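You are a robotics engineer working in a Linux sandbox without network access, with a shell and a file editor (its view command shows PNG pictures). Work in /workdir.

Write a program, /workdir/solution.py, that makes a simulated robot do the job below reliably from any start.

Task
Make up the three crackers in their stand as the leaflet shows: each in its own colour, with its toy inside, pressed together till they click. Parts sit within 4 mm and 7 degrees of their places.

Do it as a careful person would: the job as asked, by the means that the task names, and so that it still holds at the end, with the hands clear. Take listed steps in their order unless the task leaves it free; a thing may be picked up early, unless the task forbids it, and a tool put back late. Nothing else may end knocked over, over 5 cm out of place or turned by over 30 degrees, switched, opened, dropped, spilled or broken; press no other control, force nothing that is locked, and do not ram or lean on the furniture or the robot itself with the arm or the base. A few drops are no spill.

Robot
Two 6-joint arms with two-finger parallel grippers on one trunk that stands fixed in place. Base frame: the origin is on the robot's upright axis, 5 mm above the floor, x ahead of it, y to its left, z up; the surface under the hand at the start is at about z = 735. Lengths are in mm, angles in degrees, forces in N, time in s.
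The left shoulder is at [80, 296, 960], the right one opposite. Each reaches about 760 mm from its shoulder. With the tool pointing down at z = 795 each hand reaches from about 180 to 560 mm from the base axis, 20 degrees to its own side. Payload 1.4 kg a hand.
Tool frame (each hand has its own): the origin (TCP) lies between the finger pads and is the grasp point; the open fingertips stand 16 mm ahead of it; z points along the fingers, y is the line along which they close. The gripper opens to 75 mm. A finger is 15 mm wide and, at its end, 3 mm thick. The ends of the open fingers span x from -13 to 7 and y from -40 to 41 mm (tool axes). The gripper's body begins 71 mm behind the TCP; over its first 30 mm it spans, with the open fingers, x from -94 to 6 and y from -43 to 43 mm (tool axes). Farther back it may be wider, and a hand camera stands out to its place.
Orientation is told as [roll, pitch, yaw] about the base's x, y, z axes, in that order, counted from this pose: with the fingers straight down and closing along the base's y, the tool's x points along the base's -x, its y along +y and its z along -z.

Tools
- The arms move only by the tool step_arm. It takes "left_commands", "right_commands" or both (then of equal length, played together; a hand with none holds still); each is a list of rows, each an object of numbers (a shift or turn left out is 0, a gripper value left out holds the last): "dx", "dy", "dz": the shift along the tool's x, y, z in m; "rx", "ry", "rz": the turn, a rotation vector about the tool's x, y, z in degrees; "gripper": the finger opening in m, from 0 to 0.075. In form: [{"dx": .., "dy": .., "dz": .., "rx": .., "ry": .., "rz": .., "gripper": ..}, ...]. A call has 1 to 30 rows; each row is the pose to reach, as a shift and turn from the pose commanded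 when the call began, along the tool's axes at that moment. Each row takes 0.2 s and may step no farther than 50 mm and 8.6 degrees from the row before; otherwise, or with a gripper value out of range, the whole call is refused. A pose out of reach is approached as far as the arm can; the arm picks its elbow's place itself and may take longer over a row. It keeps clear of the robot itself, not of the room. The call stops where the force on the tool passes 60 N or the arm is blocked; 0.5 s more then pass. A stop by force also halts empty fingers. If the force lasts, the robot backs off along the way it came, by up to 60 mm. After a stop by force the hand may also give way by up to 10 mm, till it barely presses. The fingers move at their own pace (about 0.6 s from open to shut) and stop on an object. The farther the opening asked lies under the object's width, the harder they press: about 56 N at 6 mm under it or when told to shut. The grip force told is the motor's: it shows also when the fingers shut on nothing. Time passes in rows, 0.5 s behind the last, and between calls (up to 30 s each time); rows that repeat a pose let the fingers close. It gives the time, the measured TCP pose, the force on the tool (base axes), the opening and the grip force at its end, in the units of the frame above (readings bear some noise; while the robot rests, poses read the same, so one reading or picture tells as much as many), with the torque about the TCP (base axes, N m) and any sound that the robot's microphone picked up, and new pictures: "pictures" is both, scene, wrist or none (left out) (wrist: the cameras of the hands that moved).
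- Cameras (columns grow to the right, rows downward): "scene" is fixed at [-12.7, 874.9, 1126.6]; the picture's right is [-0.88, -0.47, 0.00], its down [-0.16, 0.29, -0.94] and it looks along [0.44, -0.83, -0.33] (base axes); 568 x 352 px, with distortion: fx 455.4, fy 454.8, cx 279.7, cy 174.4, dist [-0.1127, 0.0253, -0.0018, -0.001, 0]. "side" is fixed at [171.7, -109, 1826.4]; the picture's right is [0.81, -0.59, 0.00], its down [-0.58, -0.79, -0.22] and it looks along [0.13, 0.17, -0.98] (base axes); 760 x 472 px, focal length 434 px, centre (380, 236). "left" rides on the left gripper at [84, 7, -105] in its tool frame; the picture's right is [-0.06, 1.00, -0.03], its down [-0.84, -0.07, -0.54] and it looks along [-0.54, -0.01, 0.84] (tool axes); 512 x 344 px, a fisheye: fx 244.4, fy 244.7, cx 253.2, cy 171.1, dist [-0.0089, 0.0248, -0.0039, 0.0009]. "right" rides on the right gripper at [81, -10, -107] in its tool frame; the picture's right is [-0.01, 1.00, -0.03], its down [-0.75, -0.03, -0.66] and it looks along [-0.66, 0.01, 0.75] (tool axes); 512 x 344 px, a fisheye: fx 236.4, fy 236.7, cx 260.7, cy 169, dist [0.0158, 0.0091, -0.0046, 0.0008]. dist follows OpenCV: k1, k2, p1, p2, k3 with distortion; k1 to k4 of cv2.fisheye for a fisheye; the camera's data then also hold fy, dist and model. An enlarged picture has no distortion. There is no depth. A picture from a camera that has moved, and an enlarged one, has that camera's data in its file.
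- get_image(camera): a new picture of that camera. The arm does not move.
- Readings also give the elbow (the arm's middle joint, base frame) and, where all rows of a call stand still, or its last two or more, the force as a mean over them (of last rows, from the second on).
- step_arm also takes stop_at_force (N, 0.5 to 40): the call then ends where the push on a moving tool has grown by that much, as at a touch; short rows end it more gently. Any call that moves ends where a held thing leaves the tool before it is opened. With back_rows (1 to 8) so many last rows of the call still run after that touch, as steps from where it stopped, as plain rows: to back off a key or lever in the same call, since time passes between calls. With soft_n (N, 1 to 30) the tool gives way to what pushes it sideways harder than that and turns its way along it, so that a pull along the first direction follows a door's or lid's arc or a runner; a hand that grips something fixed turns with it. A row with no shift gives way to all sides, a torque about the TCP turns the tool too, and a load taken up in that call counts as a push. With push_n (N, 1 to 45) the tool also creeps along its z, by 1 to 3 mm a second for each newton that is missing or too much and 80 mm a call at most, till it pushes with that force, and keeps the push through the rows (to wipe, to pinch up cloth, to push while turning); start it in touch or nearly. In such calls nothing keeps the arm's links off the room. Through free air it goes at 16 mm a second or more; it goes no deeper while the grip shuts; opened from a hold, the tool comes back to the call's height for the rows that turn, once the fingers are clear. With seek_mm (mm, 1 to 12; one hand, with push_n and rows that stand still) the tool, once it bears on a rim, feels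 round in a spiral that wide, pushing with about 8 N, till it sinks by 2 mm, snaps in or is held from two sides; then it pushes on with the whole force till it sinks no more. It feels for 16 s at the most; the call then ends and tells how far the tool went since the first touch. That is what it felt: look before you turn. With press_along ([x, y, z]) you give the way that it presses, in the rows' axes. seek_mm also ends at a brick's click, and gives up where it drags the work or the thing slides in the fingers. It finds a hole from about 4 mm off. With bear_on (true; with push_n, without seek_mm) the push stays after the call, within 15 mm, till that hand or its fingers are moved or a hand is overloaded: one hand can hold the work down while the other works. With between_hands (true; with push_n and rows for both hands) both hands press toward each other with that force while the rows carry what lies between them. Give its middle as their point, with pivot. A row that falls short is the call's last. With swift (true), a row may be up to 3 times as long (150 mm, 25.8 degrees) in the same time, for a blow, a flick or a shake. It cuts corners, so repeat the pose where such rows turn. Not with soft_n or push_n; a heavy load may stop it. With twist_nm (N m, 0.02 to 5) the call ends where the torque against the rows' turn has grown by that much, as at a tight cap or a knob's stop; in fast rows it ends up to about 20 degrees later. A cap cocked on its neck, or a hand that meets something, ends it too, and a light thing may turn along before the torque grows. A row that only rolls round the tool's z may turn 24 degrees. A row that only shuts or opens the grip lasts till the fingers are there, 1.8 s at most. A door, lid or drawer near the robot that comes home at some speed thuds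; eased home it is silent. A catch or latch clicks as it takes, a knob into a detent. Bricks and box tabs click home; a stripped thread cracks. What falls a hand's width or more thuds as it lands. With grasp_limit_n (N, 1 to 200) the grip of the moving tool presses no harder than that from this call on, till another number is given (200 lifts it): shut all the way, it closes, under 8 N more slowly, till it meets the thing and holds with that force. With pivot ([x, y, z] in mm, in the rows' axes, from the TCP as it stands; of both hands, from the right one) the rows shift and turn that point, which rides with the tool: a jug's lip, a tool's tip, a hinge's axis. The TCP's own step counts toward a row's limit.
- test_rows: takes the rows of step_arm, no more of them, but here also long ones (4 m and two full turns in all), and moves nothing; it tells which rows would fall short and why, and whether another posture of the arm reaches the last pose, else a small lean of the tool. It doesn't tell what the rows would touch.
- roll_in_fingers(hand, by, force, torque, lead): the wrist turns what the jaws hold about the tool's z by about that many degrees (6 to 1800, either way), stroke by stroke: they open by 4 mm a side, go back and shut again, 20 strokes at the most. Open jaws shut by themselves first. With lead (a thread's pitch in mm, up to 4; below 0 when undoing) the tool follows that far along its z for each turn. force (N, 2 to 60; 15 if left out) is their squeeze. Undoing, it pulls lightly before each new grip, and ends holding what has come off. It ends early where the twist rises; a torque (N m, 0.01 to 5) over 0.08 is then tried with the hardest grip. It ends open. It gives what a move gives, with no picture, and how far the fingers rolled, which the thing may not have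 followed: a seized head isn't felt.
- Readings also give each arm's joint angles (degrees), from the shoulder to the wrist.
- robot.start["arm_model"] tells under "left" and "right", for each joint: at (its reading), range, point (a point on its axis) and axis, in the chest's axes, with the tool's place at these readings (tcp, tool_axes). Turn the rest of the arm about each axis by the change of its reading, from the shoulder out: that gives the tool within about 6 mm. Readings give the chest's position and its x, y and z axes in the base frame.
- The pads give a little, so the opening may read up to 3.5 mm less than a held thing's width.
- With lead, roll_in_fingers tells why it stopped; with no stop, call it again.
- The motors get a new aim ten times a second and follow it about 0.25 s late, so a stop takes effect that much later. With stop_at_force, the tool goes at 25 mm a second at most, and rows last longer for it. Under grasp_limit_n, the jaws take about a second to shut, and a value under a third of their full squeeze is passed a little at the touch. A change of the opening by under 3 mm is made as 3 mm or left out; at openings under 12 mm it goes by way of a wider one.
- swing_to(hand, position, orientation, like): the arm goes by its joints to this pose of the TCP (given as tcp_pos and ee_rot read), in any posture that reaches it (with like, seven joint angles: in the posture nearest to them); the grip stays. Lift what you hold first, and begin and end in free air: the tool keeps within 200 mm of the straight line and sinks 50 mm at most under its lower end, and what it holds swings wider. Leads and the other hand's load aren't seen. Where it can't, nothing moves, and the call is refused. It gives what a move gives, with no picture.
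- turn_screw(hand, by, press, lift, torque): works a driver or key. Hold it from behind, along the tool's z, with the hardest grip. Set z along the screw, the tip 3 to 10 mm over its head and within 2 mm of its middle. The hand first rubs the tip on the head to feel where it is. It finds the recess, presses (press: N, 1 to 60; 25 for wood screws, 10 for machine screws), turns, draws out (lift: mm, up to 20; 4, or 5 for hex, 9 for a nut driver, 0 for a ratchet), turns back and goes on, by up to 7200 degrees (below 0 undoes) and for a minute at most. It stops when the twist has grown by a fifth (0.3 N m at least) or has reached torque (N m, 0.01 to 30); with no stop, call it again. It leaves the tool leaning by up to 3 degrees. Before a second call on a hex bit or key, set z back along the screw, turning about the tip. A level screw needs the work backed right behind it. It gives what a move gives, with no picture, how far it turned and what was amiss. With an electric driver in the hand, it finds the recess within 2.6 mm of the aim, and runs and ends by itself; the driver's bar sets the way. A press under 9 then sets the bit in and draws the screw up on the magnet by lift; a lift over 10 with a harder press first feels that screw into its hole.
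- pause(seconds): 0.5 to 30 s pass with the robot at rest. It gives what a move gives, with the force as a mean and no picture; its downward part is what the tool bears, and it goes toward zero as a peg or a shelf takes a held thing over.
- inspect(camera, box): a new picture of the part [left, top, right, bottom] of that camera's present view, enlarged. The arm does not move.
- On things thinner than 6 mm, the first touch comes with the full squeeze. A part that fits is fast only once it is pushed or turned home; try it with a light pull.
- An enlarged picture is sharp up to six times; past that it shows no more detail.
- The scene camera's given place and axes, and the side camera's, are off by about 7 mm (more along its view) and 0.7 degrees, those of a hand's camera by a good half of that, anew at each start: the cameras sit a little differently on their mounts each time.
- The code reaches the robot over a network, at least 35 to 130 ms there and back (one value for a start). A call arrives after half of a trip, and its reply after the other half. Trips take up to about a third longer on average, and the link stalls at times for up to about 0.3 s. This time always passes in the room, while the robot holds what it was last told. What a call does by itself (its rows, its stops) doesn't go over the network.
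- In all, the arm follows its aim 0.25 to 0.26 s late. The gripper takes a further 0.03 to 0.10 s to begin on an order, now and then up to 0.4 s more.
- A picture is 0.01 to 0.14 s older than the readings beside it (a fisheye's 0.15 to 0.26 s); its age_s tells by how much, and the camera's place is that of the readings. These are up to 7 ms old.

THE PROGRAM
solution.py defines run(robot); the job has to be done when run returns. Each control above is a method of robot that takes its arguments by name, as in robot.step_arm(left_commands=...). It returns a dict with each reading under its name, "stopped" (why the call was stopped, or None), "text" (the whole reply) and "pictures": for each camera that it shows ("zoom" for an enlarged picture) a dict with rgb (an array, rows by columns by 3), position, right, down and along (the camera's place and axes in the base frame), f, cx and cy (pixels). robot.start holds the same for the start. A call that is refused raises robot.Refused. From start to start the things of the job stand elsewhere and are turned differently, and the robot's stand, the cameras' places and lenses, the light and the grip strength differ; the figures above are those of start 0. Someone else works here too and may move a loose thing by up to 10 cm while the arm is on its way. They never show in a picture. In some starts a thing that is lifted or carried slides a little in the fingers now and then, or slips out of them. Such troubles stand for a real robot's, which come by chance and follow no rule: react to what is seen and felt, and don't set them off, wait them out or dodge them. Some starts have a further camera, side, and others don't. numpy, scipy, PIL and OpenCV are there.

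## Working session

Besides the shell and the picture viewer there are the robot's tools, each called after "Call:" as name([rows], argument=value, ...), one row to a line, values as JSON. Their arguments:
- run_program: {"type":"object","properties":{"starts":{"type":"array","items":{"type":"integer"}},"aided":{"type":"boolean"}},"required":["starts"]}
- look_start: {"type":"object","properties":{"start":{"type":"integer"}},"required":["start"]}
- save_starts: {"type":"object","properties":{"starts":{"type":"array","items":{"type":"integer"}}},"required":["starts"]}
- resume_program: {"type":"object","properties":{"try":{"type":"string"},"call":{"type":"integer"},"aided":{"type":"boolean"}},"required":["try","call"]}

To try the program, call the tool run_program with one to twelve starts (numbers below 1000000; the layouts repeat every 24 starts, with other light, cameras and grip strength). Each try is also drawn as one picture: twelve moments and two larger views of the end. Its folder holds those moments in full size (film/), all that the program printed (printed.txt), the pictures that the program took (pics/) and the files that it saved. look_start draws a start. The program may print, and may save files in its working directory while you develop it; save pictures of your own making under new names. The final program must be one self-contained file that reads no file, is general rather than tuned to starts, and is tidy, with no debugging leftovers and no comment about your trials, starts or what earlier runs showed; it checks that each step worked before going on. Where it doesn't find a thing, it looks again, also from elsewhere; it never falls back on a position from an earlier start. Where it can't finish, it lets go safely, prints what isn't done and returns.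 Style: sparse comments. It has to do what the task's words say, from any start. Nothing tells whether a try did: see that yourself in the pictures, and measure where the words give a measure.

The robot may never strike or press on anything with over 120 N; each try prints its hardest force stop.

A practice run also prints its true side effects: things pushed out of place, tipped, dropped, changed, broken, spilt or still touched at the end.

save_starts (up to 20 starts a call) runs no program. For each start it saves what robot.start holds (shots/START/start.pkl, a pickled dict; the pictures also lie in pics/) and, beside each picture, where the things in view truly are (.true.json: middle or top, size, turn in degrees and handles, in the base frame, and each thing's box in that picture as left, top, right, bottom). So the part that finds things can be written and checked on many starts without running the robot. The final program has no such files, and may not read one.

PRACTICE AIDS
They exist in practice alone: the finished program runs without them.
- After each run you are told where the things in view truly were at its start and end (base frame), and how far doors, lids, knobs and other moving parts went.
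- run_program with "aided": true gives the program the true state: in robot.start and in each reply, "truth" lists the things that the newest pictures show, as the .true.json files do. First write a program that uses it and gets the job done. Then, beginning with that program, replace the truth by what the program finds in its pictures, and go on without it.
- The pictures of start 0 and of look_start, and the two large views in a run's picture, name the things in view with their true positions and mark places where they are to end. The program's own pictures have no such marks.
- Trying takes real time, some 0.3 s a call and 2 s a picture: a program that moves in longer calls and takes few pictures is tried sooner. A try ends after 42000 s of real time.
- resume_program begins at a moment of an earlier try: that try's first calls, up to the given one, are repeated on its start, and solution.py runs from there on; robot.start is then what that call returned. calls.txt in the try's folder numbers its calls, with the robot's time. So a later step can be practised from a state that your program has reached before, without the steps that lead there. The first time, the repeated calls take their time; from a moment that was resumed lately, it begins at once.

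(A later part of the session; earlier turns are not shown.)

```bash
cd /workdir && cat src/p5_room.py src/p6_find.py
```

```text
# ---------------------------------------------------------------- what is where

MAT_THICKNESS = 9
PLUG = 9.8
TRUNK = np.array([140, 400, 885])
OTHER_HAND = np.array([(-10, 0, -20, 60), (-44, 0, -80, 75), (30, 0, -120, 30), (92, 0, -120, 40)])


def hand_balls(arm, opening):
    """The hand as balls (x, y, z, radius) in the tool frame, with more margin the farther from the tips."""
    balls = []
    for z in (14.5, 10, 5, 0, -6, -13, -21, -30, -40, -51, -62):
        back, thick = (np.interp(z, FINGER[:, 0], FINGER[:, k]) for k in (1, 2))
        for x in np.linspace(back + thick / 2, 6 - thick / 2, int((6 - back) / max(5, thick)) + 1):
            balls += [(x, side * (opening + thick) / 2, z, thick / 2) for side in (-1, 1)]
    balls += [(x, y, -79, 18) for x, y in lattice(np.linspace(-80, -6, 4), np.linspace(-46, 46, 5))]
    balls += [(-44, 0, z, 36) for z in (-110, -140, -170)] + [(-80, 0, -106, 20)]
    R, p = arm.bracket()
    camera = np.r_[p - 19 * R[:, 2], 26]
    return np.vstack([balls, camera, np.linspace(np.r_[camera[:3], 12], [0, 0, camera[2], 12], 6)])


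def arm_balls(arm, joints):
    _, _, points, axes = chain(arm.hand, joints)
    root, elbow, wrist, knuckle = (points[..., k, :] for k in (1, 2, 3, 4))
    centres = [knuckle, knuckle - 68 * axes[..., 4, :], *np.linspace(wrist, elbow, 6), *np.linspace(elbow, root, 6)[1:]]
    return np.concatenate([np.stack(centres, -2), np.full(joints.shape[:-1] + (len(centres), 1), 50)], -1)


def thing_balls(thing):
    heights = np.linspace(-1, 1, 3) * max(thing.shape.height / 2 - thing.shape.radius / 2, 0)
    return np.c_[thing.world(heights[:, None] * Z), np.full(3, thing.radius * 1.12)]


def placed(balls, R, p):
    centres = balls[:, :3] @ inverse(R) + p[..., None, :]
    return np.concatenate([centres, np.broadcast_to(balls[:, 3:], centres.shape[:-1] + (1,))], -1)


def find_leaflets(points, floor):
    """The slanting leaflets, each as the planes (normals, offsets) that enclose it."""
    rng, leaflets, points = np.random.default_rng(0), [], points[(points[:, 2] > floor + 20) & (points[:, 2] < floor + 270)]
    while len(points) > 25 and len(leaflets) < 2:
        a, b = points[rng.integers(len(points), size=(2, 3000))]
        fronts = unit(np.cross(b - a, Z))
        normals = -np.sign(fronts[:, :1]) * fronts * .866 + Z / 2
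        near = abs(points @ normals.T - (normals * a).sum(1)) < 2
        near &= (norm(points[:, None] - a) < 400) & (abs(fronts[:, 0]) > .5)
        k = (np.where(points[:, 2] > floor + 75, 1, .3) @ near).argmax()
        if (points[near[:, k], 2] > floor + 75).sum() < 7:
            break
        along, front = unit(np.cross(Z, normals[k])), normals[k] @ a[k]
        low, high = np.percentile(points[near[:, k]] @ along, [1.5, 98.5])
        leaflets.append((np.array([normals[k], along, -along, Z]),
                         np.array([front + 1, max(high + 22, low + 400), -min(low - 22, high - 400), floor + 268])))
        points = points[(points @ leaflets[-1][0].T - leaflets[-1][1]).max(1) > 10]
    return leaflets


class Room:
    """The things found so far and everything else that the arms must keep off."""

    def __init__(self, arms):
        self.arms, self.things, self.leaflets, self.clutter = arms, {}, [], None
        self.floor, self.mat, self.size, self.rng = 750., None, 1., np.random.default_rng(0)
        self.mishaps, self.detours = dict.fromkeys(PARTS, 0), dict.fromkeys(PARTS, 0)

    def add(self, thing):
        self.things[thing.key] = thing
        return thing

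    def others(self, thing):
        return [t for t in self.things.values() if t.key != thing.key]

    def ground(self, points):
        """The height of the mat or the table under points."""
        if self.mat is None:
            return np.full(points.shape[:-1], self.floor)
        return self.floor - MAT_THICKNESS * np.clip(self.off_mat(points) / 4 - .5, 0, 1)

    def bed(self, thing, points):
        """The height at which the thing would come to rest at each point."""
        height = self.ground(points)
        for other in self.others(thing):
            if other.key == STAND or (thing.kind, other.kind) == ("toy", "foot") and other.axis[2] > .98:
                over = (abs(other.local(points * [1, 1, 0] + other.p * Z)) < [other.shape.extent(X), other.shape.radius, 9]).all(-1)
                height = np.where(over, other.p[2] + other.height / 2, height)
        return height

    def off_mat(self, points):
        R, middle, half = self.mat
        return (abs((points[..., :2] - middle) @ R) - half).max(-1)

    def nearness(self, points):
        """1 on the mat and less away from it, where other work lies about."""
        return 1. if self.mat is None else 1 / (1 + (np.maximum(self.off_mat(points), 0) / 220) ** 2)

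    def clearance(self, arm, balls, things=None, ground=True):
        """The least gap between each set of balls and the room."""
        points, radii = balls[..., :3], balls[..., 3]
        gaps = box_distance(points, TRUNK) - 32
        if ground:
            gaps = np.minimum(gaps, points[..., 2] - self.ground(points))
        for normals, offsets in self.leaflets:
            gaps = np.minimum(gaps, (points @ normals.T - offsets).max(-1))
        other = self.arms[arm is self.arms[0]]
        for ball in np.vstack([arm_balls(other, other.joints), placed(OTHER_HAND, *other.pose)]):
            gaps = np.minimum(gaps, norm(points - ball[:3]) - ball[3])
        for thing in self.things.values() if things is None else things:
            near = norm(points - thing.p) < thing.reach + radii + 30
            gaps[near] = np.minimum(gaps[near], thing.bulk(points[near]))
        if self.clutter is not None:
            low = points[..., 2] - radii < self.floor + 100
            gaps[low] = np.minimum(gaps[low], self.clutter.query(points[low], distance_upper_bound=60)[0])
        return (gaps - radii).min(-1)

    def gap(self, arm, joints, opening, things=None, load=None):
        """The clearance of the arm, and of a load given in the tool frame, at each set of joint angles."""
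        hand = placed(np.vstack([hand_balls(arm, opening)] + ([thing_balls(load)] if load else [])), *arm.forward(joints))
        forearm, upper_arm = np.split(arm_balls(arm, joints), [8], -2)
        gaps = self.clearance(arm, np.concatenate([hand, forearm], -2), things)
        for ball in np.moveaxis(upper_arm, -2, 0)[1:, ..., None, :]:
            gaps = np.minimum(gaps, (norm(hand[..., :3] - ball[..., :3]) - hand[..., 3] - ball[..., 3]).min(-1))
        return gaps

    def viewpoint(self, arm, things, elevation, eyes=(), balls=np.zeros((0, 4)), keep_off=np.zeros((0, 4))):
        """Joint angles for a clear view of the things, at right angles in plan to the views from the other eyes."""
        points = np.vstack([thing.surface[::4] for thing in things])
        middle, others = points.mean(0), [t for t in self.things.values() if all(t.key != thing.key for thing in things)]
        q = self.rng.uniform([-80, -50, 30, -60, -80, -105], [80, 70, 150, 80, 80, 105], (120000, 6))
        q[:, 0] += heading(middle - shoulder(arm.hand))
        R, p = arm.camera(q)
        aside, cost = angle(R @ [0, -.25, 1], middle - p), norm(middle - p) / 130 + norm(q - arm.joints) / 300
        cost += (aside / 25) ** 2 + ((90 - angle(p - middle, Z) - elevation) / 22) ** 2
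        for eye in eyes:
            cost += 2.5 * np.cos(np.radians(heading(p - middle) - heading(eye - middle))) ** 2
        k = np.flatnonzero((aside < 30) & (abs(angle(R @ [0, 1, .25], middle - p) - 90) < 13) & (arm.leeway(q) > 4))
        k = k[np.argsort(cost[k])[:2500]]
        k = k[self.gap(arm, q[k], arm.gap) > 35]
        own = np.concatenate([placed(OTHER_HAND, *arm.forward(q[k])), arm_balls(arm, q[k])], 1)
        k = k[(norm(own[:, :, None, :3] - keep_off[:, :3]) - own[:, :, None, 3] - keep_off[:, 3] > 30).all((1, 2))][:120]
        if not len(k):
            raise Trouble(f"the {arm.hand} hand has no view of the {things[0]}")
        fingers = placed(hand_balls(arm, 75)[:-7], *arm.forward(q[k]))
        hidden = np.array([screened(points, eye, others, np.vstack([balls, own])).mean() for eye, own in zip(p[k], fingers)])
        return q[k[(cost[k] + 7 * hidden).argmin()]]

    def route(self, arm, goal, opening):
        """Joint angles to pass through on a clear way to the goal, with a load neither high up nor far from the mat."""
        rng, ends = self.rng, np.array([arm.joints, goal])
        (R, p), end_gaps = arm.forward(ends), self.gap(arm, ends, opening, load=arm.held)
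        nodes = [arm.solve(R, p + Z * up - unit((p - shoulder(arm.hand)) * [1, 1, 0]) * back)
                 for up, back in ((50, 0), (110, 0), (60, 60), (120, 80), (200, 60), (140, 200), (240, 200))]
        shares = rng.random((120, 1))
        nodes.append(arm.solve(turn(shares * turn_of(R[1] @ R[0].T)) @ R[0], rng.normal(p[0] + shares * (p[1] - p[0]) + 30 * Z, 40)))
        for margin, (spread, count) in itertools.product((25, 15, 8), ((18, 150), (30, 40), (40, 90))):
            q = np.vstack(nodes + [ends[0] + rng.random((count, 1)) * (ends[1] - ends[0]) + rng.normal(0, spread, (count, 6))])
            q = q[arm.leeway(q) > 3]
            q = np.vstack([ends, q[self.gap(arm, q, opening, load=arm.held) > margin]])
            marks = np.c_[arm.forward(q)[1], q * [3, 3, 2, 2, 2, 1]]
            lengths, checked = norm(marks[:, None] - marks) + 40, set()
            if arm.held:
                risk = np.maximum(marks[:, 2] - self.floor, 110) / 80 + np.maximum(self.off_mat(marks), -50) / 50
                lengths *= 1 + risk[:, None] + risk
            for _ in range(250):
                before = dijkstra(lengths, indices=1, return_predecessors=True)[1]
                way = [0]
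                while before[way[-1]] >= 0:
                    way.append(before[way[-1]])
                for a, b in set(zip(way, way[1:])) - checked:
                    path = np.linspace(q[a], q[b], int(lengths[a, b] / 14))
                    away = norm(np.c_[arm.forward(path)[1], path][:, None] - np.c_[p, ends])
                    if (self.gap(arm, path, opening, load=arm.held) < np.minimum((end_gaps - 2 + away / 8).min(1), margin)).any():
                        lengths[a, b] = lengths[b, a] = 0
                        break
                    checked.add((a, b))
                else:
                    if way[-1] == 1:
                        return q[way[1:]]
                    break
        raise Trouble(f"no clear way for the {arm.hand} arm")


# ---------------------------------------------------------------- finding things

CELL = 5
TABLE = lattice(np.arange(130, 860, CELL), np.arange(-760, 760, CELL), [0]).reshape(-1, 1520 // CELL, 3)
CUBE_TURNS = Rotation.create_group("O").as_matrix()


def best_views(photos, point, count, others=()):
    worth = np.array([photo.lookup(point + 12 * ring(np.arange(0, 360, 90)))[1].mean() * photo.f / norm(point - photo.p)
                      * (1.1 - screened(point[None], photo.p, others, photo.balls)[0]) for photo in photos])
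    return [photos[k] for k in np.argsort(-worth)[:count] if worth[k] > 0]


def main_paint(thing):
    special = {"stand": WOOD, "die": DARK, "bell": BRASS, "toadstool": ORANGE}
    return special[str(thing)] if str(thing) in special else COLOURS.index(thing.colour)


def agreement(thing, places, photos):
    """How well the photos show the thing's paints, and nothing like it round about, were it at each of these places."""
    points, paints, squareness = thing.shape.aspects
    offsets, kinds = points @ thing.R.T * thing.size, paints[:, None] == np.unique(paints)
    hits, total = np.zeros((2, len(places), kinds.shape[1])) + [[[0]], [[1e-9]]]
    halo = 0
    for photo in photos:
        eye = unit(thing.local(photo.p))
        weight = squareness[(Shape.BEARINGS @ eye).argmax()]
        k = np.flatnonzero(weight)
        index, shown = photo.lookup(places[:, None] + offsets[k])
        hits += (photo.paints[index + (paints[k],)] * (shown * weight[k])) @ kinds[k] / 255
        total += (shown * weight[k]) @ kinds[k]
        around = [way * (thing.shape.extent(way) + 4) for way in ring(np.arange(0, 360, 36)) @ align(Z, eye).T]
        index, shown = photo.lookup(places[:, None] + thing.world(around) - thing.p)
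        halo += (photo.paints[index + (main_paint(thing),)] * shown).mean(1) / 255 / len(photos)
    return np.exp((np.log(hits / total + .03) * total ** .4).sum(1) / (total ** .4).sum(1)) * (1 - halo) ** 2


def seeds(room, thing, photos, count):
    """The places where the photos best agree on the thing's main paint."""
    paint = main_paint(thing)
    points = TABLE + Z * (room.bed(thing, TABLE)[..., None] + (18 if thing.kind in ("toy", "stand") else 25))
    hits, total = np.zeros((2,) + TABLE.shape[:2])
    for photo in photos:
        index, shown = photo.lookup(points)
        weight = shown * (300 / norm(points - photo.p)) ** 3
        hits += cv2.blur(photo.paints[..., paint], (7, 7))[index] * weight / 255
        total += weight
    share = hits / (total + .1) * room.nearness(points)
    for normals, offsets in room.leaflets:
        share[(points @ normals.T - offsets).max(-1) < 6] = 0
    for other in room.others(thing):
        near = norm(points - other.p) < other.reach + 10
        share[near] *= other.bulk(points[near]) > 3
    width = thing.radius / CELL
    share, around = (ndimage.gaussian_filter(share, k * width) for k in (.5, 1.5))
    share -= around * (thing.kind in ("toy", "stand"))
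    if thing.kind == "stand":
        share = ndimage.gaussian_filter(np.maximum(share, 0), 1.4 * width)
    peaks = (share == ndimage.maximum_filter(share, 7)) & (share > .005)
    return points[peaks][np.argsort(-share[peaks])[:count]]


def resting_turns(thing, fine):
    """Orientations to try, in groups: upright, lying, and odd ones."""
    if thing.kind == "stand":
        return [spin(Z, np.arange(0, 360, 8))]
    if str(thing) == "die":
        return [np.vstack([spin(Z, np.arange(0, 180, 18)) @ align(up, Z) for up in (Z, X, Y, -Y, -Z)])]
    usual = [spin(X, [0]), spin(Z, np.arange(0, 360, 20)) @ spin(X, thing.lying)]
    if fine:
        odd = [spin(Z, yaw + np.arange(0, 60, 15)) @ spin(X, lean + np.array([-12, 12, -12, 12]))
               for yaw, lean in lattice(range(0, 360, 60), (45, 90, 135))]
        return usual + odd + [spin(X, [180])]
    return usual + [np.vstack([spin(Z, np.arange(0, 360, 45)) @ spin(X, lean) for lean in (45, 130)] + [spin(X, [180])])]


def read_die(die, photos, others=()):
    """The same die, turned so that its pips match the photos."""
    normals = np.vstack([np.eye(3), -np.eye(3)])
    faces = np.array([lattice(*[np.linspace(-7.5, 7.5, 10)] * 2, [die.shape.radius]) @ align(Z, n).T for n in normals])
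    shades = np.zeros(faces.shape[:2])
    for photo in photos:
        points = die.world(faces)
        shown = photo.lookup(points)[1] & ~screened(points.reshape(-1, 3), photo.p, others, photo.balls).reshape(6, -1)
        grey = photo.colours(photo.project(points)[0]).mean(2)
        grey = (grey - (grey * shown).sum(1, keepdims=True) / (shown.sum(1, keepdims=True) + 1e-9)) * shown
        facing = np.maximum(normals @ unit(die.local(photo.p)) - .25, 0) * shown.mean(1)
        shades += unit(grey) * facing[:, None] * photo.f / norm(photo.p - die.p)
    pips = np.exp(-(norm((faces @ CUBE_TURNS[:, None])[..., None, :] - die.shape.pips).min(-1) / 2.3) ** 2)
    return die.at(die.R @ CUBE_TURNS[(unit(pips - pips.mean(2, keepdims=True)) * shades).sum((1, 2)).argmin()], die.p)


def guesses_at(room, thing, seed, views, fine=False):
    """The best resting pose of each group near the seed, the likeliest first."""
    step = 2.2 if str(thing) == "die" else thing.radius / (4 if thing.kind in ("stand", "toy") else 3)
    grid, guesses = lattice(*[np.arange(-4, 5) * step] * 2, [-9, 9] if thing.kind == "stand" else [0]), []
    for k, turns in enumerate(resting_turns(thing, fine)):
        trials = [thing.at(R, seed) for R in turns]
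        for trial in trials:
            places, contacts = seed + grid, trial.surface - seed if k > 1 else -trial.stature * Z[None]
            places[:, 2] = (room.bed(thing, places[:, None] + contacts) - contacts[:, 2]).max(1) + grid[:, 2]
            scores = agreement(trial, places, views)
            trial.p, trial.merit = places[scores.argmax()], scores.max() * room.nearness(seed)
        guesses.append(ranked(trials)[0])
    return ranked(guesses)


def ranked(things):
    return sorted(things, key=lambda thing: -thing.merit)


def candidates(room, thing, photos, count):
    """Likely poses of a thing, each with its merit."""
    others = room.others(thing)
    sites = [guesses_at(room, thing, seed, views, count > 4) for seed in seeds(room, thing, photos, 2 * count + 2)
             if (views := best_views(photos, seed, 5, others))]
    sites = [[guess for guess in site if all(other.bulk(guess.p[None])[0] > 0 for other in others)] for site in sites]
    sites = sorted(filter(None, sites), key=lambda site: -site[0].merit)
    return ranked(judge(guess, photos, others) for site in sites[:count] for guess in site
                  if guess.merit > max(.6 * site[0].merit, .4 * sites[0][0].merit))


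def judge(guess, photos, others):
    """Fit a guess to the photos and rate it."""
    views = best_views(photos, guess.p, 5, others)
    if not views:
        return guess.at(guess.R, guess.p)
    stand, noise = guess.kind == "stand", max(.2, .3 * norm(views[0].p - guess.p) / views[0].f)
    if str(guess) == "die":
        guess = read_die(fit(guess, views, others, (4, 2), noise=noise), views, others)
    spans = (25, 12, 6, 3) if stand else (6, 3) if guess.kind == "toy" else (12, 6, 3)
    thing = fit(guess, views, others, spans, sizing=5 if stand else 1e-3, noise=noise)
    askew = abs(angle(thing.axis, Z) - [0, thing.lying, 180 * (thing.lying == 90)]).min()
    thing.merit = thing.support * agreement(thing, thing.p[None], views)[0] * np.interp(askew, [10, 25], [1, .75])
    return thing


def overlap(a, b):
    return norm(a.p - b.p) < a.reach + b.reach and min(a.bulk(b.surface).min(), b.bulk(a.surface).min(), a.bulk(b.p[None])[0]) < -5


def find(room, keys, photos, count=4):
    """Look for things in wide photos, and add to the room those that show clearly."""
    pool = [t for key in keys for t in candidates(room, Thing(*key, room.size), photos, count)]
    found = []
    for thing in sorted(pool, key=lambda t: -t.merit * t.support * room.nearness(t.p)):
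        lift = thing.p[2] - thing.stature - room.floor
        if (thing.merit > .13 and thing.key not in found and (thing.kind == "stand" or -15 < lift < 28)
                and not any(overlap(thing, other) for other in room.others(thing))):
            found.append(room.add(thing).key)


def find_mat(room, photos):
    """The axes, middle and half size of the grey mat that the stand is on, from its edges against the paler table."""
    middle, axes, best = room.things[STAND].p, [np.arange(-n, n + 1) * CELL for n in (140, 60)], (0, None)
    points, rise, weight = TABLE + Z * room.floor, np.zeros((2,) + TABLE.shape[:2]), .3
    for photo in photos:
        index, shown = photo.lookup(points)
        colours = photo.rgb[index] / photo.white
        worth = ndimage.binary_erosion(shown & (colours.min(2) > .65 * colours.max(2))) * (400 / norm(points - photo.p)) ** 2
        rise, weight = rise + np.clip(np.gradient(np.log(colours[..., 0] + .1)), -.1, .1) * worth, weight + worth
    for R in spin(Z, np.arange(50, 130, .7))[:, :2, :2]:
        cells = (middle[:2] + lattice(*axes) @ R.T - TABLE[0, 0, :2]) / CELL
        along, across = (R.T @ [ndimage.map_coordinates(r / weight, cells.T, order=1) for r in rise]).reshape(2, len(axes[0]), -1)
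        sums = along.cumsum(1) + across.cumsum(0)
        for i, j in itertools.product(range(138, 156), range(52, 60)):
            boxes = sums[i:, j:] - sums[:-i, j:] - sums[i:, :-j] + sums[:-i, :-j]
            if boxes.max() > best[0]:
                (a, b), half = np.unravel_index(boxes.argmax(), boxes.shape), np.array([i, j]) * CELL / 2
                best = boxes.max(), (R, middle[:2] + R @ (half + [axes[0][a], axes[1][b]]), half)
    return best[1]


def find_table(room, photos):
    """The cells of the pale table top."""
    votes = 0
    for photo in photos:
        index, shown = photo.lookup(TABLE + Z * room.floor)
        colours = photo.rgb[index] / photo.white
        votes = votes + shown * ((colours.min(2) > np.maximum(.8 * colours.max(2), .4)) - .7)
    labels = ndimage.label(ndimage.binary_opening((votes > 0) | (room.off_mat(TABLE) < 0), iterations=3))[0]
    cells = np.argwhere(labels == np.bincount(labels[labels > 0]).argmax())[:, ::-1]
    return TABLE[cv2.fillConvexPoly(np.zeros(labels.shape, np.uint8), cv2.convexHull(np.int32(cells)), 1) > 0]


def find_clutter(room, photos):
    """Points above the table that look coloured in nearly every photo and belong to no known thing."""
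    points = (find_table(room, photos)[:, None] + Z * (room.floor + np.arange(0, 70, 6)[:, None])).reshape(-1, 3)
    things = list(room.things.values())
    for exact in (False, True):
        hits, total = np.zeros((2, len(points)))
        for photo in photos:
            index, shown = photo.lookup(points)
            if exact:
                shown[shown] = ~screened(photo.p + 1.5 * (points[shown] - photo.p), photo.p, things)
            hits += shown & (photo.paints[..., :IVORY].max(2) > 150)[index]
            total += shown
        points = points[(hits >= 3) & (hits > .8 * total)]
        for thing in things:
            points = points[thing.bulk(points) > 6]
    return cKDTree(points) if len(points) else None
```

```bash
cd /workdir && cat src/p7_plan.py src/p3_arm.py
```

```text
# ---------------------------------------------------------------- choosing grasps

# heights above a part's underside at which it can be gripped, with their cost
GRIP_HEIGHTS = {"foot": {54: 0, 11: 2}, "tube": {68: 0, 52: .3, 36: 1, 20: 2}, "crown": {56: 0, 12: 3},
                "die": {12: 0}, "bell": {16.5: 0}, "toadstool": {15.5: 0, 5: 6}}
BACK_OFF = 55
CLEAR, GRAZING = 1.2, -2.5
HOVER = {"foot": 45, "toy": 40, "tube": 60, "crown": 40}
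DEPTH = {"foot": Stand.SOCKET_DEPTH, "toy": 0, "tube": PLUG, "crown": PLUG}
PUSH_FITS = "tube", "crown"


def grips(thing):
    """Tool poses on an upright thing, in its axes, and their cost."""
    toy = thing.kind == "toy"
    heights = GRIP_HEIGHTS[str(thing) if toy else thing.kind]
    depths = {9: 0, 12: 8} if toy else {1: 0, 8: 1.5}
    sides = np.arange(0, 360, 90) if str(thing) == "die" else [0]
    height, depth, lean, side = lattice(list(heights), list(depths), np.arange(-180, 180, 10), sides).T
    R = spin(Z, side) @ spin(Y, -lean) @ DOWN
    p = Z * (height[:, None] - thing.shape.height / 2) * thing.size - apply(R, np.c_[depth / 3 - 3, 0 * depth, depth])
    return R, p, np.array([heights[h] + depths[d] for h, d in zip(height, depth)])


def turns_of(thing):
    """The orientations in which the thing looks the same."""
    if str(thing) == "die":
        return thing.R[None]
    return thing.R @ spin(Z, heading(thing.R[2]) + np.arange(0, 360, 10))


class Options:
    """For each grip, the cheapest way for an arm to have it on a thing at rest, and to come and go."""

    def __init__(self, room, arm, thing, grip_R, grip_p, wanted=None, rise=40, least=CLEAR, push=0.):
        self.arm, self.thing = arm, thing
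        turns, things = turns_of(thing), room.others(thing) + [thing]
        R, p = turns @ grip_R[:, None], thing.p + apply(turns, grip_p[:, None])
        joints = np.array([arm.solve(R, p + shift) for shift in (0, Z * rise / 2, Z * rise, *(-R[..., 2] * d for d in (18, 36, BACK_OFF)))])
        leeway = arm.leeway(joints).min(0)
        if wanted is not None:
            leeway[~wanted] = -1
        k = np.nonzero(leeway > 3)
        cost, opening = np.full(leeway.shape, np.inf), np.zeros(leeway.shape)
        strain = jacobian(arm.hand, joints[0][k], thing.p)[..., 2] * -push * np.degrees(1) / STIFFNESS
        leeway[k] = np.minimum(leeway[k], arm.leeway(joints[0][k] + strain))
        cost[k] = 12 / np.maximum(leeway[k], 1) + (angle(R[k][..., 2], -Z) / 60) ** 2 + (norm(strain[:, 3:]) / 8) ** 2
        k = np.nonzero(leeway > 3)
        clear = room.gap(arm, joints[0][k], 2 * thing.radius + 7, things) > least
        k, gaps = (k[0][clear], k[1][clear]), np.full(leeway.shape, -9.)
        sight = np.linspace(arm.camera(joints[0][k])[1], thing.p - Z * thing.stature, 11)[:8]
        cost[k] += np.interp(np.min([other.bulk(sight).min(0) for other in things[:-1]], 0), [0, 14], [10, 0])
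        shut = room.gap(arm, joints[:3, k[0], k[1]], 2 * thing.radius, things[:-1]).min(0)
        for width in 2 * thing.radius + np.array([7, 11, 18]):
            gap = room.gap(arm, joints[[0, 3, 4, 5]][:, k[0], k[1]], width, things).min(0)
            gap = np.minimum(gap, shut) + width / 1000
            opening[k], gaps[k] = np.where(gap > gaps[k], width, opening[k]), np.maximum(gap, gaps[k])
        cost = np.where(gaps > least, cost + 15 / np.maximum(gaps, 1) + 6 * np.maximum(1 - gaps, 0), np.inf)
        best = np.arange(len(cost)), cost.argmin(1)
        self.cost, self.R, self.p, self.opening, self.gap = cost[best], R[best], p[best], opening[best], gaps[best]


def base_key(kind, colour):
    return STAND if kind == "foot" else ("tube" if kind == "crown" else "foot", colour)


def seat(room, kind, colour):
    """Where a part belongs, from the part that it rests on."""
    part, base = Thing(kind, colour, room.size), room.things[base_key(kind, colour)]
    if kind == "foot":
        point = [(COLOURS.index(colour) - 1) * Stand.PITCH, Stand.SOCKET_Y, 10 - Stand.SOCKET_DEPTH]
    else:
        point = Z * (base.shape.height / 2 - (0 if kind == "toy" else PLUG))
    return part.at(spin(Z, heading(room.things[STAND].R[:, 0])), base.world(point) + Z * part.height / 2)


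def rests(room, thing, lying, count=8):
    """Poses in which the thing could be set down on free parts of the mat."""
    points = TABLE[::2, ::2].reshape(-1, 3) + Z * (room.floor + 15)
    points = points[room.off_mat(points) < -thing.reach - 12 * lying]
    space = room.clearance(room.arms[0], np.c_[points, np.zeros(len(points))][:, None], [], ground=False)
    space = np.min([space, *(other.bulk(points) - 15 * (other.key == STAND) for other in room.others(thing))], 0)
    poses, tilt = [], lying * (96 if str(thing) == "toadstool" and thing.axis[2] < -.8 else thing.lying)
    for _ in range(count):
        if space.max() > (thing.reach if lying else thing.radius) + 8:
            spot = points[space.argmax()]
            space[norm(points - spot) < 70] = 0
            for yaw in np.arange(0, 360, 60 if lying else 120 if str(thing) == "die" else 360) + room.rng.uniform(0, 60):
                poses.append(thing.at(spin(Z, yaw) @ spin(X, tilt), spot))
                poses[-1].p[2] = room.floor + poses[-1].stature
    return poses


class Plan:
    """The cheapest grip and arm that serve both to take a thing and to put it somewhere."""

    def __init__(self, takes, puts, grip_cost, final=True):
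        costs = np.array([take.cost + put.cost + grip_cost for take, put in zip(takes, puts)])
        i, k = np.unravel_index(costs.argmin(), costs.shape)
        self.cost, self.arm, self.thing, self.goal, self.final = costs[i, k], takes[i].arm, takes[i].thing, puts[i].thing, final
        self.R, self.p, self.opening = takes[i].R[k], takes[i].p[k], takes[i].opening[k]


def cheapest(plans):
    return min(plans, key=lambda plan: plan.cost)


def plan_for(room, thing, least=CLEAR):
    """Take the thing straight to its seat or, where that is awkward, to a rest for a new grip."""
    (grip_R, grip_p, cost), goal = grips(thing), seat(room, *thing.key)
    cost = cost + 2 * room.rng.random(len(cost)) * room.mishaps[thing.key]
    takes = [Options(room, arm, thing, grip_R, grip_p, least=least) for arm in room.arms]
    puts = [Options(room, arm, goal, grip_R, grip_p, rise=HOVER[goal.kind]) for arm in room.arms]
    eyes = grip_p + grip_R @ room.arms[0].mount[1] + Z * thing.height / 2
    blind = (thing.kind != "foot") * np.interp(angle(eyes, Z), [10, 28], [9, 0])
    best = Plan(takes, puts, cost + blind)
    for lying, bearable in (False, 16), (True, 40):
        if best.cost > bearable + 10 * room.detours[thing.key]:
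            for rest in rests(room, thing, lying, 4 if lying else 8):
                between = [Options(room, take.arm, rest, grip_R, grip_p, np.minimum(take.cost, put.cost) < max(30, take.cost.min() + 5))
                           for take, put in zip(takes, puts)]
                plan = Plan(takes, between, cost, False)
                onward = min(Plan(between, puts, cost + blind).cost, room.rng.uniform(45, 65) + 20 * lying)
                plan.cost += onward + 3 + 10 * room.detours[thing.key]
                best = cheapest([best, plan])
    return best


def hemmed_in(room, thing):
    """Whether the growing crackers could come to bar the way to a thing."""
    if room.things[STAND].bulk(thing.p[None])[0] > 200:
        return False
    future = copy.copy(room)
    future.things = {STAND: room.things[STAND]}
    for key in PARTS[:PARTS.index((thing.kind, COLOURS[-1])) + 1]:
        future.add(seat(future, *key))
    return all(Options(future, arm, thing, *grips(thing)[:2]).cost.min() > 12 for arm in room.arms)


def plan_aside(room, thing):
    """Take a thing to a free place at which it stays within reach."""
    grip_R, grip_p, cost = grips(thing)
    takes = [Options(room, arm, thing, grip_R, grip_p) for arm in room.arms]
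    plans = [Plan(takes, [Options(room, take.arm, rest, grip_R, grip_p, take.cost < 30) for take in takes], cost, False)
             for lying in (False, True) for rest in rests(room, thing, lying, 5) if norm(rest.p - thing.p) > 60]
    plans = sorted(plans, key=lambda plan: plan.cost) + [Plan(takes, takes, np.inf)]
    return next(plan for plan in plans if np.isinf(plan.cost) or not hemmed_in(room, plan.goal))


def next_plan(room, due, loose):
    """Free any loose part that would get hemmed in; else take the easiest one that is due; else make room for that."""
    for thing in loose:
        if room.detours[thing.key] < 3 and hemmed_in(room, thing):
            plan = plan_for(room, thing) if thing in due else plan_aside(room, thing)
            if plan.cost < 30:
                return plan
    for least in CLEAR, GRAZING:
        plan = cheapest(plan_for(room, thing, least) for thing in due)
        if np.isfinite(plan.cost):
            return plan
    for wanted, other in sorted(itertools.product(due, loose), key=lambda pair: norm(pair[0].p - pair[1].p)):
        if 0 < norm(other.p - wanted.p) < 150 and room.detours[other.key] < 4:
            plan = plan_aside(room, other)
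            if np.isfinite(plan.cost):
                return plan
    raise Trouble(f"neither hand can take the {due[0]}")


# ---------------------------------------------------------------- the arms

STIFFNESS = np.radians([80, 80, 80, 11, 10, 10]) * 1000
FRICTION = np.array([.27, .8, .6, .5, .42, .38])
# rows: joint offsets, sag per N m, play, the camera's turn and shift on its bracket, the base's turn and shift, gear ripple
USUAL_ERRORS = np.array([[0, .2, 0, 0, 0, 0], [0, .041, .032, .33, .5, 0], [.15, 0, 0, .08, .1, 0], [0] * 6,
                         [0, -1.1, 0, 0, 0, 0], [0] * 6, [0] * 6])
ERROR_SPREAD = np.array([[.7, .7, .7, 3, 3, 3], [.01, .004, .004, .15, .2, .1], [.04, .02, .02, .05, .05, .05],
                         [.35, .35, .35, 6, 6, 6], [.35, .35, .01, 5, 5, 5], [.1] * 6, [.1] * 6])
# sections of a finger: tool z, least tool x, thickness
FINGER = np.array([(-71, -93, 22), (-56, -93, 22), (-38, -45, 17), (-5, -17, 6), (16, -3, 3)], float)
WIDE_VIEW = [90, 0, 430, 228]


class Trouble(Exception):
    """A step did not work out."""


def jacobian(hand, q, point=None):
    """Shift of a point on the tool, and the tool's turn, for a degree of each joint."""
    _, p, points, axes = chain(hand, q)
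    point = p if point is None else point
    return np.concatenate([np.radians(np.cross(axes, point[..., None, :] - points)), axes], -1)


def true_joints(hand, q, slack, errors, strain=0):
    R, _, points, axes = chain(hand, q)
    middles = np.array([points[0], (points[1] + points[2]) / 2, (points[2] + points[3]) / 2,
                        .3 * points[3] + .7 * points[4], points[4] + 35 * R[:, 2], points[4] + 70 * R[:, 2]])
    weights = np.triu(np.tile([0, 14.4, 9.6, 4.6, 3.9, 6.9], (6, 1)))
    load = ((np.cross(weights @ middles - weights.sum(1)[:, None] * points, -Z) * axes).sum(1) + strain) / 1000
    ripple = (errors[5:] * ring(2 * q).T[:2]).sum(0)
    return q + errors[0] + errors[1] * load + errors[2] * np.r_[slack, np.tanh(load[1:] / .05)] + ripple


class Arm:
    """q holds the joint angles as read and aim those last commanded; paths are given in true angles."""

    def __init__(self, robot, hand, sounds):
        self.robot, self.hand, self.lens = robot, hand, robot.start["pictures"][hand]
        self.errors, self.lag = USUAL_ERRORS.copy(), np.array([-FRICTION, FRICTION])
        self.white = np.full(3, 180, np.float32)
        self.q, self.slack, self.strain, self.held, self.sounds, self.still = None, 0., np.zeros(6), None, sounds, True
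        self.read(robot.start)
        self.aim = self.q
        (R, p), (camera_R, camera_p) = chain(hand, self.q)[:2], camera_pose(self.lens)
        self.mount = R.T @ camera_R, (camera_p - p) @ R

    def read(self, reply):
        self.reply, side, key = reply, SIDE[self.hand], self.hand + "_"
        q = (np.delete(reply[key + "joint angles"], 2) - [0, 0, 0, 0, 90, 0]) * [side, 1, 1, 1, side, side]
        R, p = chain(self.hand, q)[:2]
        told = Rotation.from_euler("xyz", reply[key + "ee_rot"], degrees=True).as_matrix() @ DOWN
        weight = np.repeat([.3, 1], 3)
        J = jacobian(self.hand, q) * weight
        q = q + np.linalg.solve(J @ J.T + np.eye(6), J @ (np.r_[reply[key + "tcp_pos"] - p, turn_of(told @ R.T)] * weight))
        if self.q is not None:
            self.slack = np.clip(self.slack - (q - self.q)[0] / USUAL_ERRORS[2, 0], -1, 1)
        self.q, self.gap = q, reply[key + "finger_gap"]
        self.listen(reply)

    def listen(self, reply):
        heard = " ".join(re.findall("heard.*", reply.get("text", ""))).replace("snap", "click")
        self.sounds.update(sound for sound in ("click", "pop", "thud") if sound in heard)
        return reply

    @property
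    def joints(self):
        return true_joints(self.hand, self.q, self.slack, self.errors, self.strain)

    @property
    def pose(self):
        return self.forward(self.joints)

    @property
    def load(self):
        """The held thing where it is now."""
        R, p = self.pose
        return self.held.at(R @ self.held.R, p + R @ self.held.p)

    def hold(self, thing):
        R, p = self.pose
        self.held = thing.at(R.T @ thing.R, (thing.p - p) @ R)

    def base(self, errors=None):
        """The turn and shift from where the arm should stand to where it does."""
        error = (self.errors if errors is None else errors)[4]
        R = turn(error[:3])
        return R, error[3:] + shoulder(self.hand) - R @ shoulder(self.hand)

    def forward(self, joints, errors=None):
        (R, p), (base_R, base_p) = chain(self.hand, joints)[:2], self.base(errors)
        return base_R @ R, p @ base_R.T + base_p

    def solve(self, R, p):
        base_R, base_p = self.base()
        return joints_for(self.hand, base_R.T @ R, (p - base_p) @ base_R)

    def leeway(self, joints):
        """Degrees left to the nearest joint limit, to a straight elbow, or to swinging into the chest."""
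        q = joints - self.errors[0]
        left = np.concatenate([q - LOWEST, HIGHEST - q, q[..., 2:3] - 22, 83 - SIDE[self.hand] * q[..., :1]], -1)
        return np.nan_to_num(left.min(-1), nan=-1)

    def bracket(self, errors=None):
        error = (self.errors if errors is None else errors)[3]
        return turn(error[:3]) @ self.mount[0], self.mount[1] + error[3:]

    def camera(self, joints, errors=None):
        (R, p), (camera_R, camera_p) = self.forward(joints, errors), self.bracket(errors)
        return R @ camera_R, p + R @ camera_p

    def send(self, aims, opening=None, pace=1., **options):
        """Command joint angles, through rows as short as step_arm wants them."""
        aims = np.vstack([self.aim, np.clip(aims, LOWEST, HIGHEST)])
        fine = []
        for a, b in zip(aims, aims[1:]):
            rate = (b - a) @ jacobian(self.hand, np.linspace(a, b, 5))
            count = int(max(norm(rate[:, :3]).max() / 42, norm(rate[:, 3:]).max() / 7.5) / pace) + 1
            fine.extend(np.linspace(a, b, count + 1)[1:])
        for first in range(0, len(fine), 30):
            part = np.array(fine[first:first + 30])
            (R, p), (Rs, ps) = chain(self.hand, self.aim)[:2], chain(self.hand, part)[:2]
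            rows = [dict(zip(("dx", "dy", "dz", "rx", "ry", "rz"), row), **{} if opening is None else
                         {"gripper": float(np.clip(opening, 0, 75)) / 1000})
                    for row in np.c_[(ps - p) @ R / 1000, turn_of(R.T @ Rs)].tolist()]
            self.read(self.robot.step_arm(**{self.hand + "_commands": rows}, **options))
            self.aim, self.still, why = part[-1], abs(part[-1] - self.aim).max() < .5, self.reply["stopped"]
            if why or abs(self.aim - self.q + self.strain / STIFFNESS).max() > (25 if self.strain.any() else 9):
                self.take_up()
                raise Trouble(f"the {self.hand} arm was stopped: {why or 'it fell short'}")

    def take_up(self):
        """Make the commanded pose the one that the arm is in."""
        self.aim, self.strain, key = self.q, np.zeros(6), self.hand + "_"
        with contextlib.suppress(self.robot.Refused):
            self.read(self.robot.swing_to(hand=self.hand, position=list(self.reply[key + "tcp_pos"]),
                                          orientation=list(self.reply[key + "ee_rot"]), like=list(self.reply[key + "joint angles"])))

    def follow(self, path, **options):
        """Go through joint angles, leading each joint by the lag that its friction has shown."""
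        goals = np.atleast_2d(path) - (self.joints - self.q)
        aims, before, lead = [], self.q, np.clip(self.aim - self.q, *self.lag)
        for goal in goals:
            way = np.sign(goal - before) * (abs(goal - before) > .04)
            wanted = np.where(way == 0, .8 * lead + .2 * self.lag.mean(0), np.where(way > 0, *self.lag[::-1]))
            if not aims:
                aims.append(before + .8 * wanted + .2 * self.lag.mean(0))
            before, lead = goal, wanted
            aims.append(goal + lead)
        self.send(aims, **options)
        if abs(self.aim - self.q).max() > 3:
            return self.take_up()
        self.lag += .6 * np.clip(goals[-1] - self.q, -.6, .6) * [way < 0, way > 0]
        half = np.clip((self.lag[1] - self.lag[0]) / 2, .2 * FRICTION, 3 * FRICTION)
        self.lag = np.clip(self.lag.mean(0), -2.8, 2.8) + [-half, half]

    def line(self, R, p, step=8):
        from_R, from_p = self.pose
        twist = turn_of(R @ from_R.T)
        shares = np.linspace(0, 1, int(max(norm(p - from_p) / step, norm(twist) / 4)) + 2)[1:, None]
        path = self.solve(turn(shares * twist) @ from_R, from_p + shares * (p - from_p))
        if np.isnan(path).any() or self.leeway(path).min() < -2:
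            raise Trouble(f"the {self.hand} arm cannot reach there")
        self.follow(path)

    def settle(self, R, p, tolerance, point=np.zeros(3), tries=6):
        """Go straight to a pose, correcting until this point of the tool is near enough."""
        for k in range(tries):
            self.line(R, p)
            now_R, now_p = self.pose
            if norm((now_p - p + (now_R - R) @ point) * [1, 1, .4]) < tolerance + .05 * k:
                break

    def ease(self, R, p):
        """One slow move that may end in a touch, and so teaches nothing about friction."""
        lag = self.lag.copy()
        self.line(R, p, 1.5)
        self.lag = lag

    def press(self, R, p, point, force):
        """Push down through the point, keeping the tool's axes and its place in plan."""
        strain = force * np.degrees(jacobian(self.hand, self.joints, point)[:, 2])
        miss = self.solve(R, np.r_[p[:2], self.pose[1][2]]) - true_joints(self.hand, self.q, self.slack, self.errors, strain)
        more, self.strain = strain - self.strain, strain
        self.send(np.linspace(self.aim, self.aim + np.nan_to_num(miss) * .5 - more / STIFFNESS, 3)[1:])

    def surge(self, factor):
        """Raise the push by a factor and return to it in the same call, as one that ends far behind its aim counts as blocked."""
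        self.send([self.q + (self.aim - self.q) * factor] * 3 + [self.aim])

    def fingers(self, opening, **options):
        self.send([self.aim] * 3, opening, **options)

    def photo(self, box=WIDE_VIEW):
        if not self.still:
            self.send([self.aim])
        photo = Photo(self.listen(self.robot.inspect(camera=self.hand, box=box))["pictures"]["zoom"])
        photo.arm, photo.q, photo.slack, photo.gap = self, self.q, self.slack, self.gap
        self.register(photo)
        return photo

    def register(self, photo):
        """Give a photo its pose and white, and mask the hand in it."""
        photo.white, (photo.R, photo.p) = self.white, self.bracket()
        pieces = [lattice([-88, 6], [-44, 44], [-92, -62]), lattice([-73, -15], [-30, 30], [-140, -92])]
        for side, k in itertools.product((-1, 1), range(len(FINGER) - 1)):
            pieces.append(np.vstack([lattice([x - 1.5, 7.5], side * (photo.gap / 2 + np.array([-1, thick + 1.5])), [z + 1])
                                     for z, x, thick in FINGER[k:k + 2]]))
        mask = np.ones(photo.rgb.shape[:2], np.uint8)
        for piece in pieces:
            cv2.fillConvexPoly(mask, cv2.convexHull(photo.project(piece)[0].round().astype(np.int32)), 0)
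        photo.free = mask > 0
        photo.R, photo.p = self.camera(true_joints(self.hand, photo.q, photo.slack, self.errors, self.strain))

    def close_up(self, things, margin=10):
        """A photo of just the part of the view that holds the things."""
        points = np.vstack([thing.surface for thing in things])
        R, p = self.camera(self.joints)
        v, lens = (points - p) @ R, self.lens
        v[:, 2] = np.maximum(v[:, 2], 20)
        K = np.array([[lens["f"], 0, lens["cx"]], [0, lens.get("fy", lens["f"]), lens["cy"]], [0, 0, 1]])
        pixels = cv2.fisheye.distortPoints(v[None, :, :2] / v[None, :, 2:], K, np.array(lens["dist"], float))[0]
        size = np.array(lens["rgb"].shape[1::-1])
        half = np.clip(np.ptp(pixels, axis=0).max() / 2 + margin * lens["f"] / norm(v).min(), 20, 130)
        middle = np.clip((pixels.min(0) + pixels.max(0)) / 2, [half + 30, half], size - [half + 30, half])
        return self.photo(np.r_[middle - half, middle + half].round().astype(int).tolist())
```

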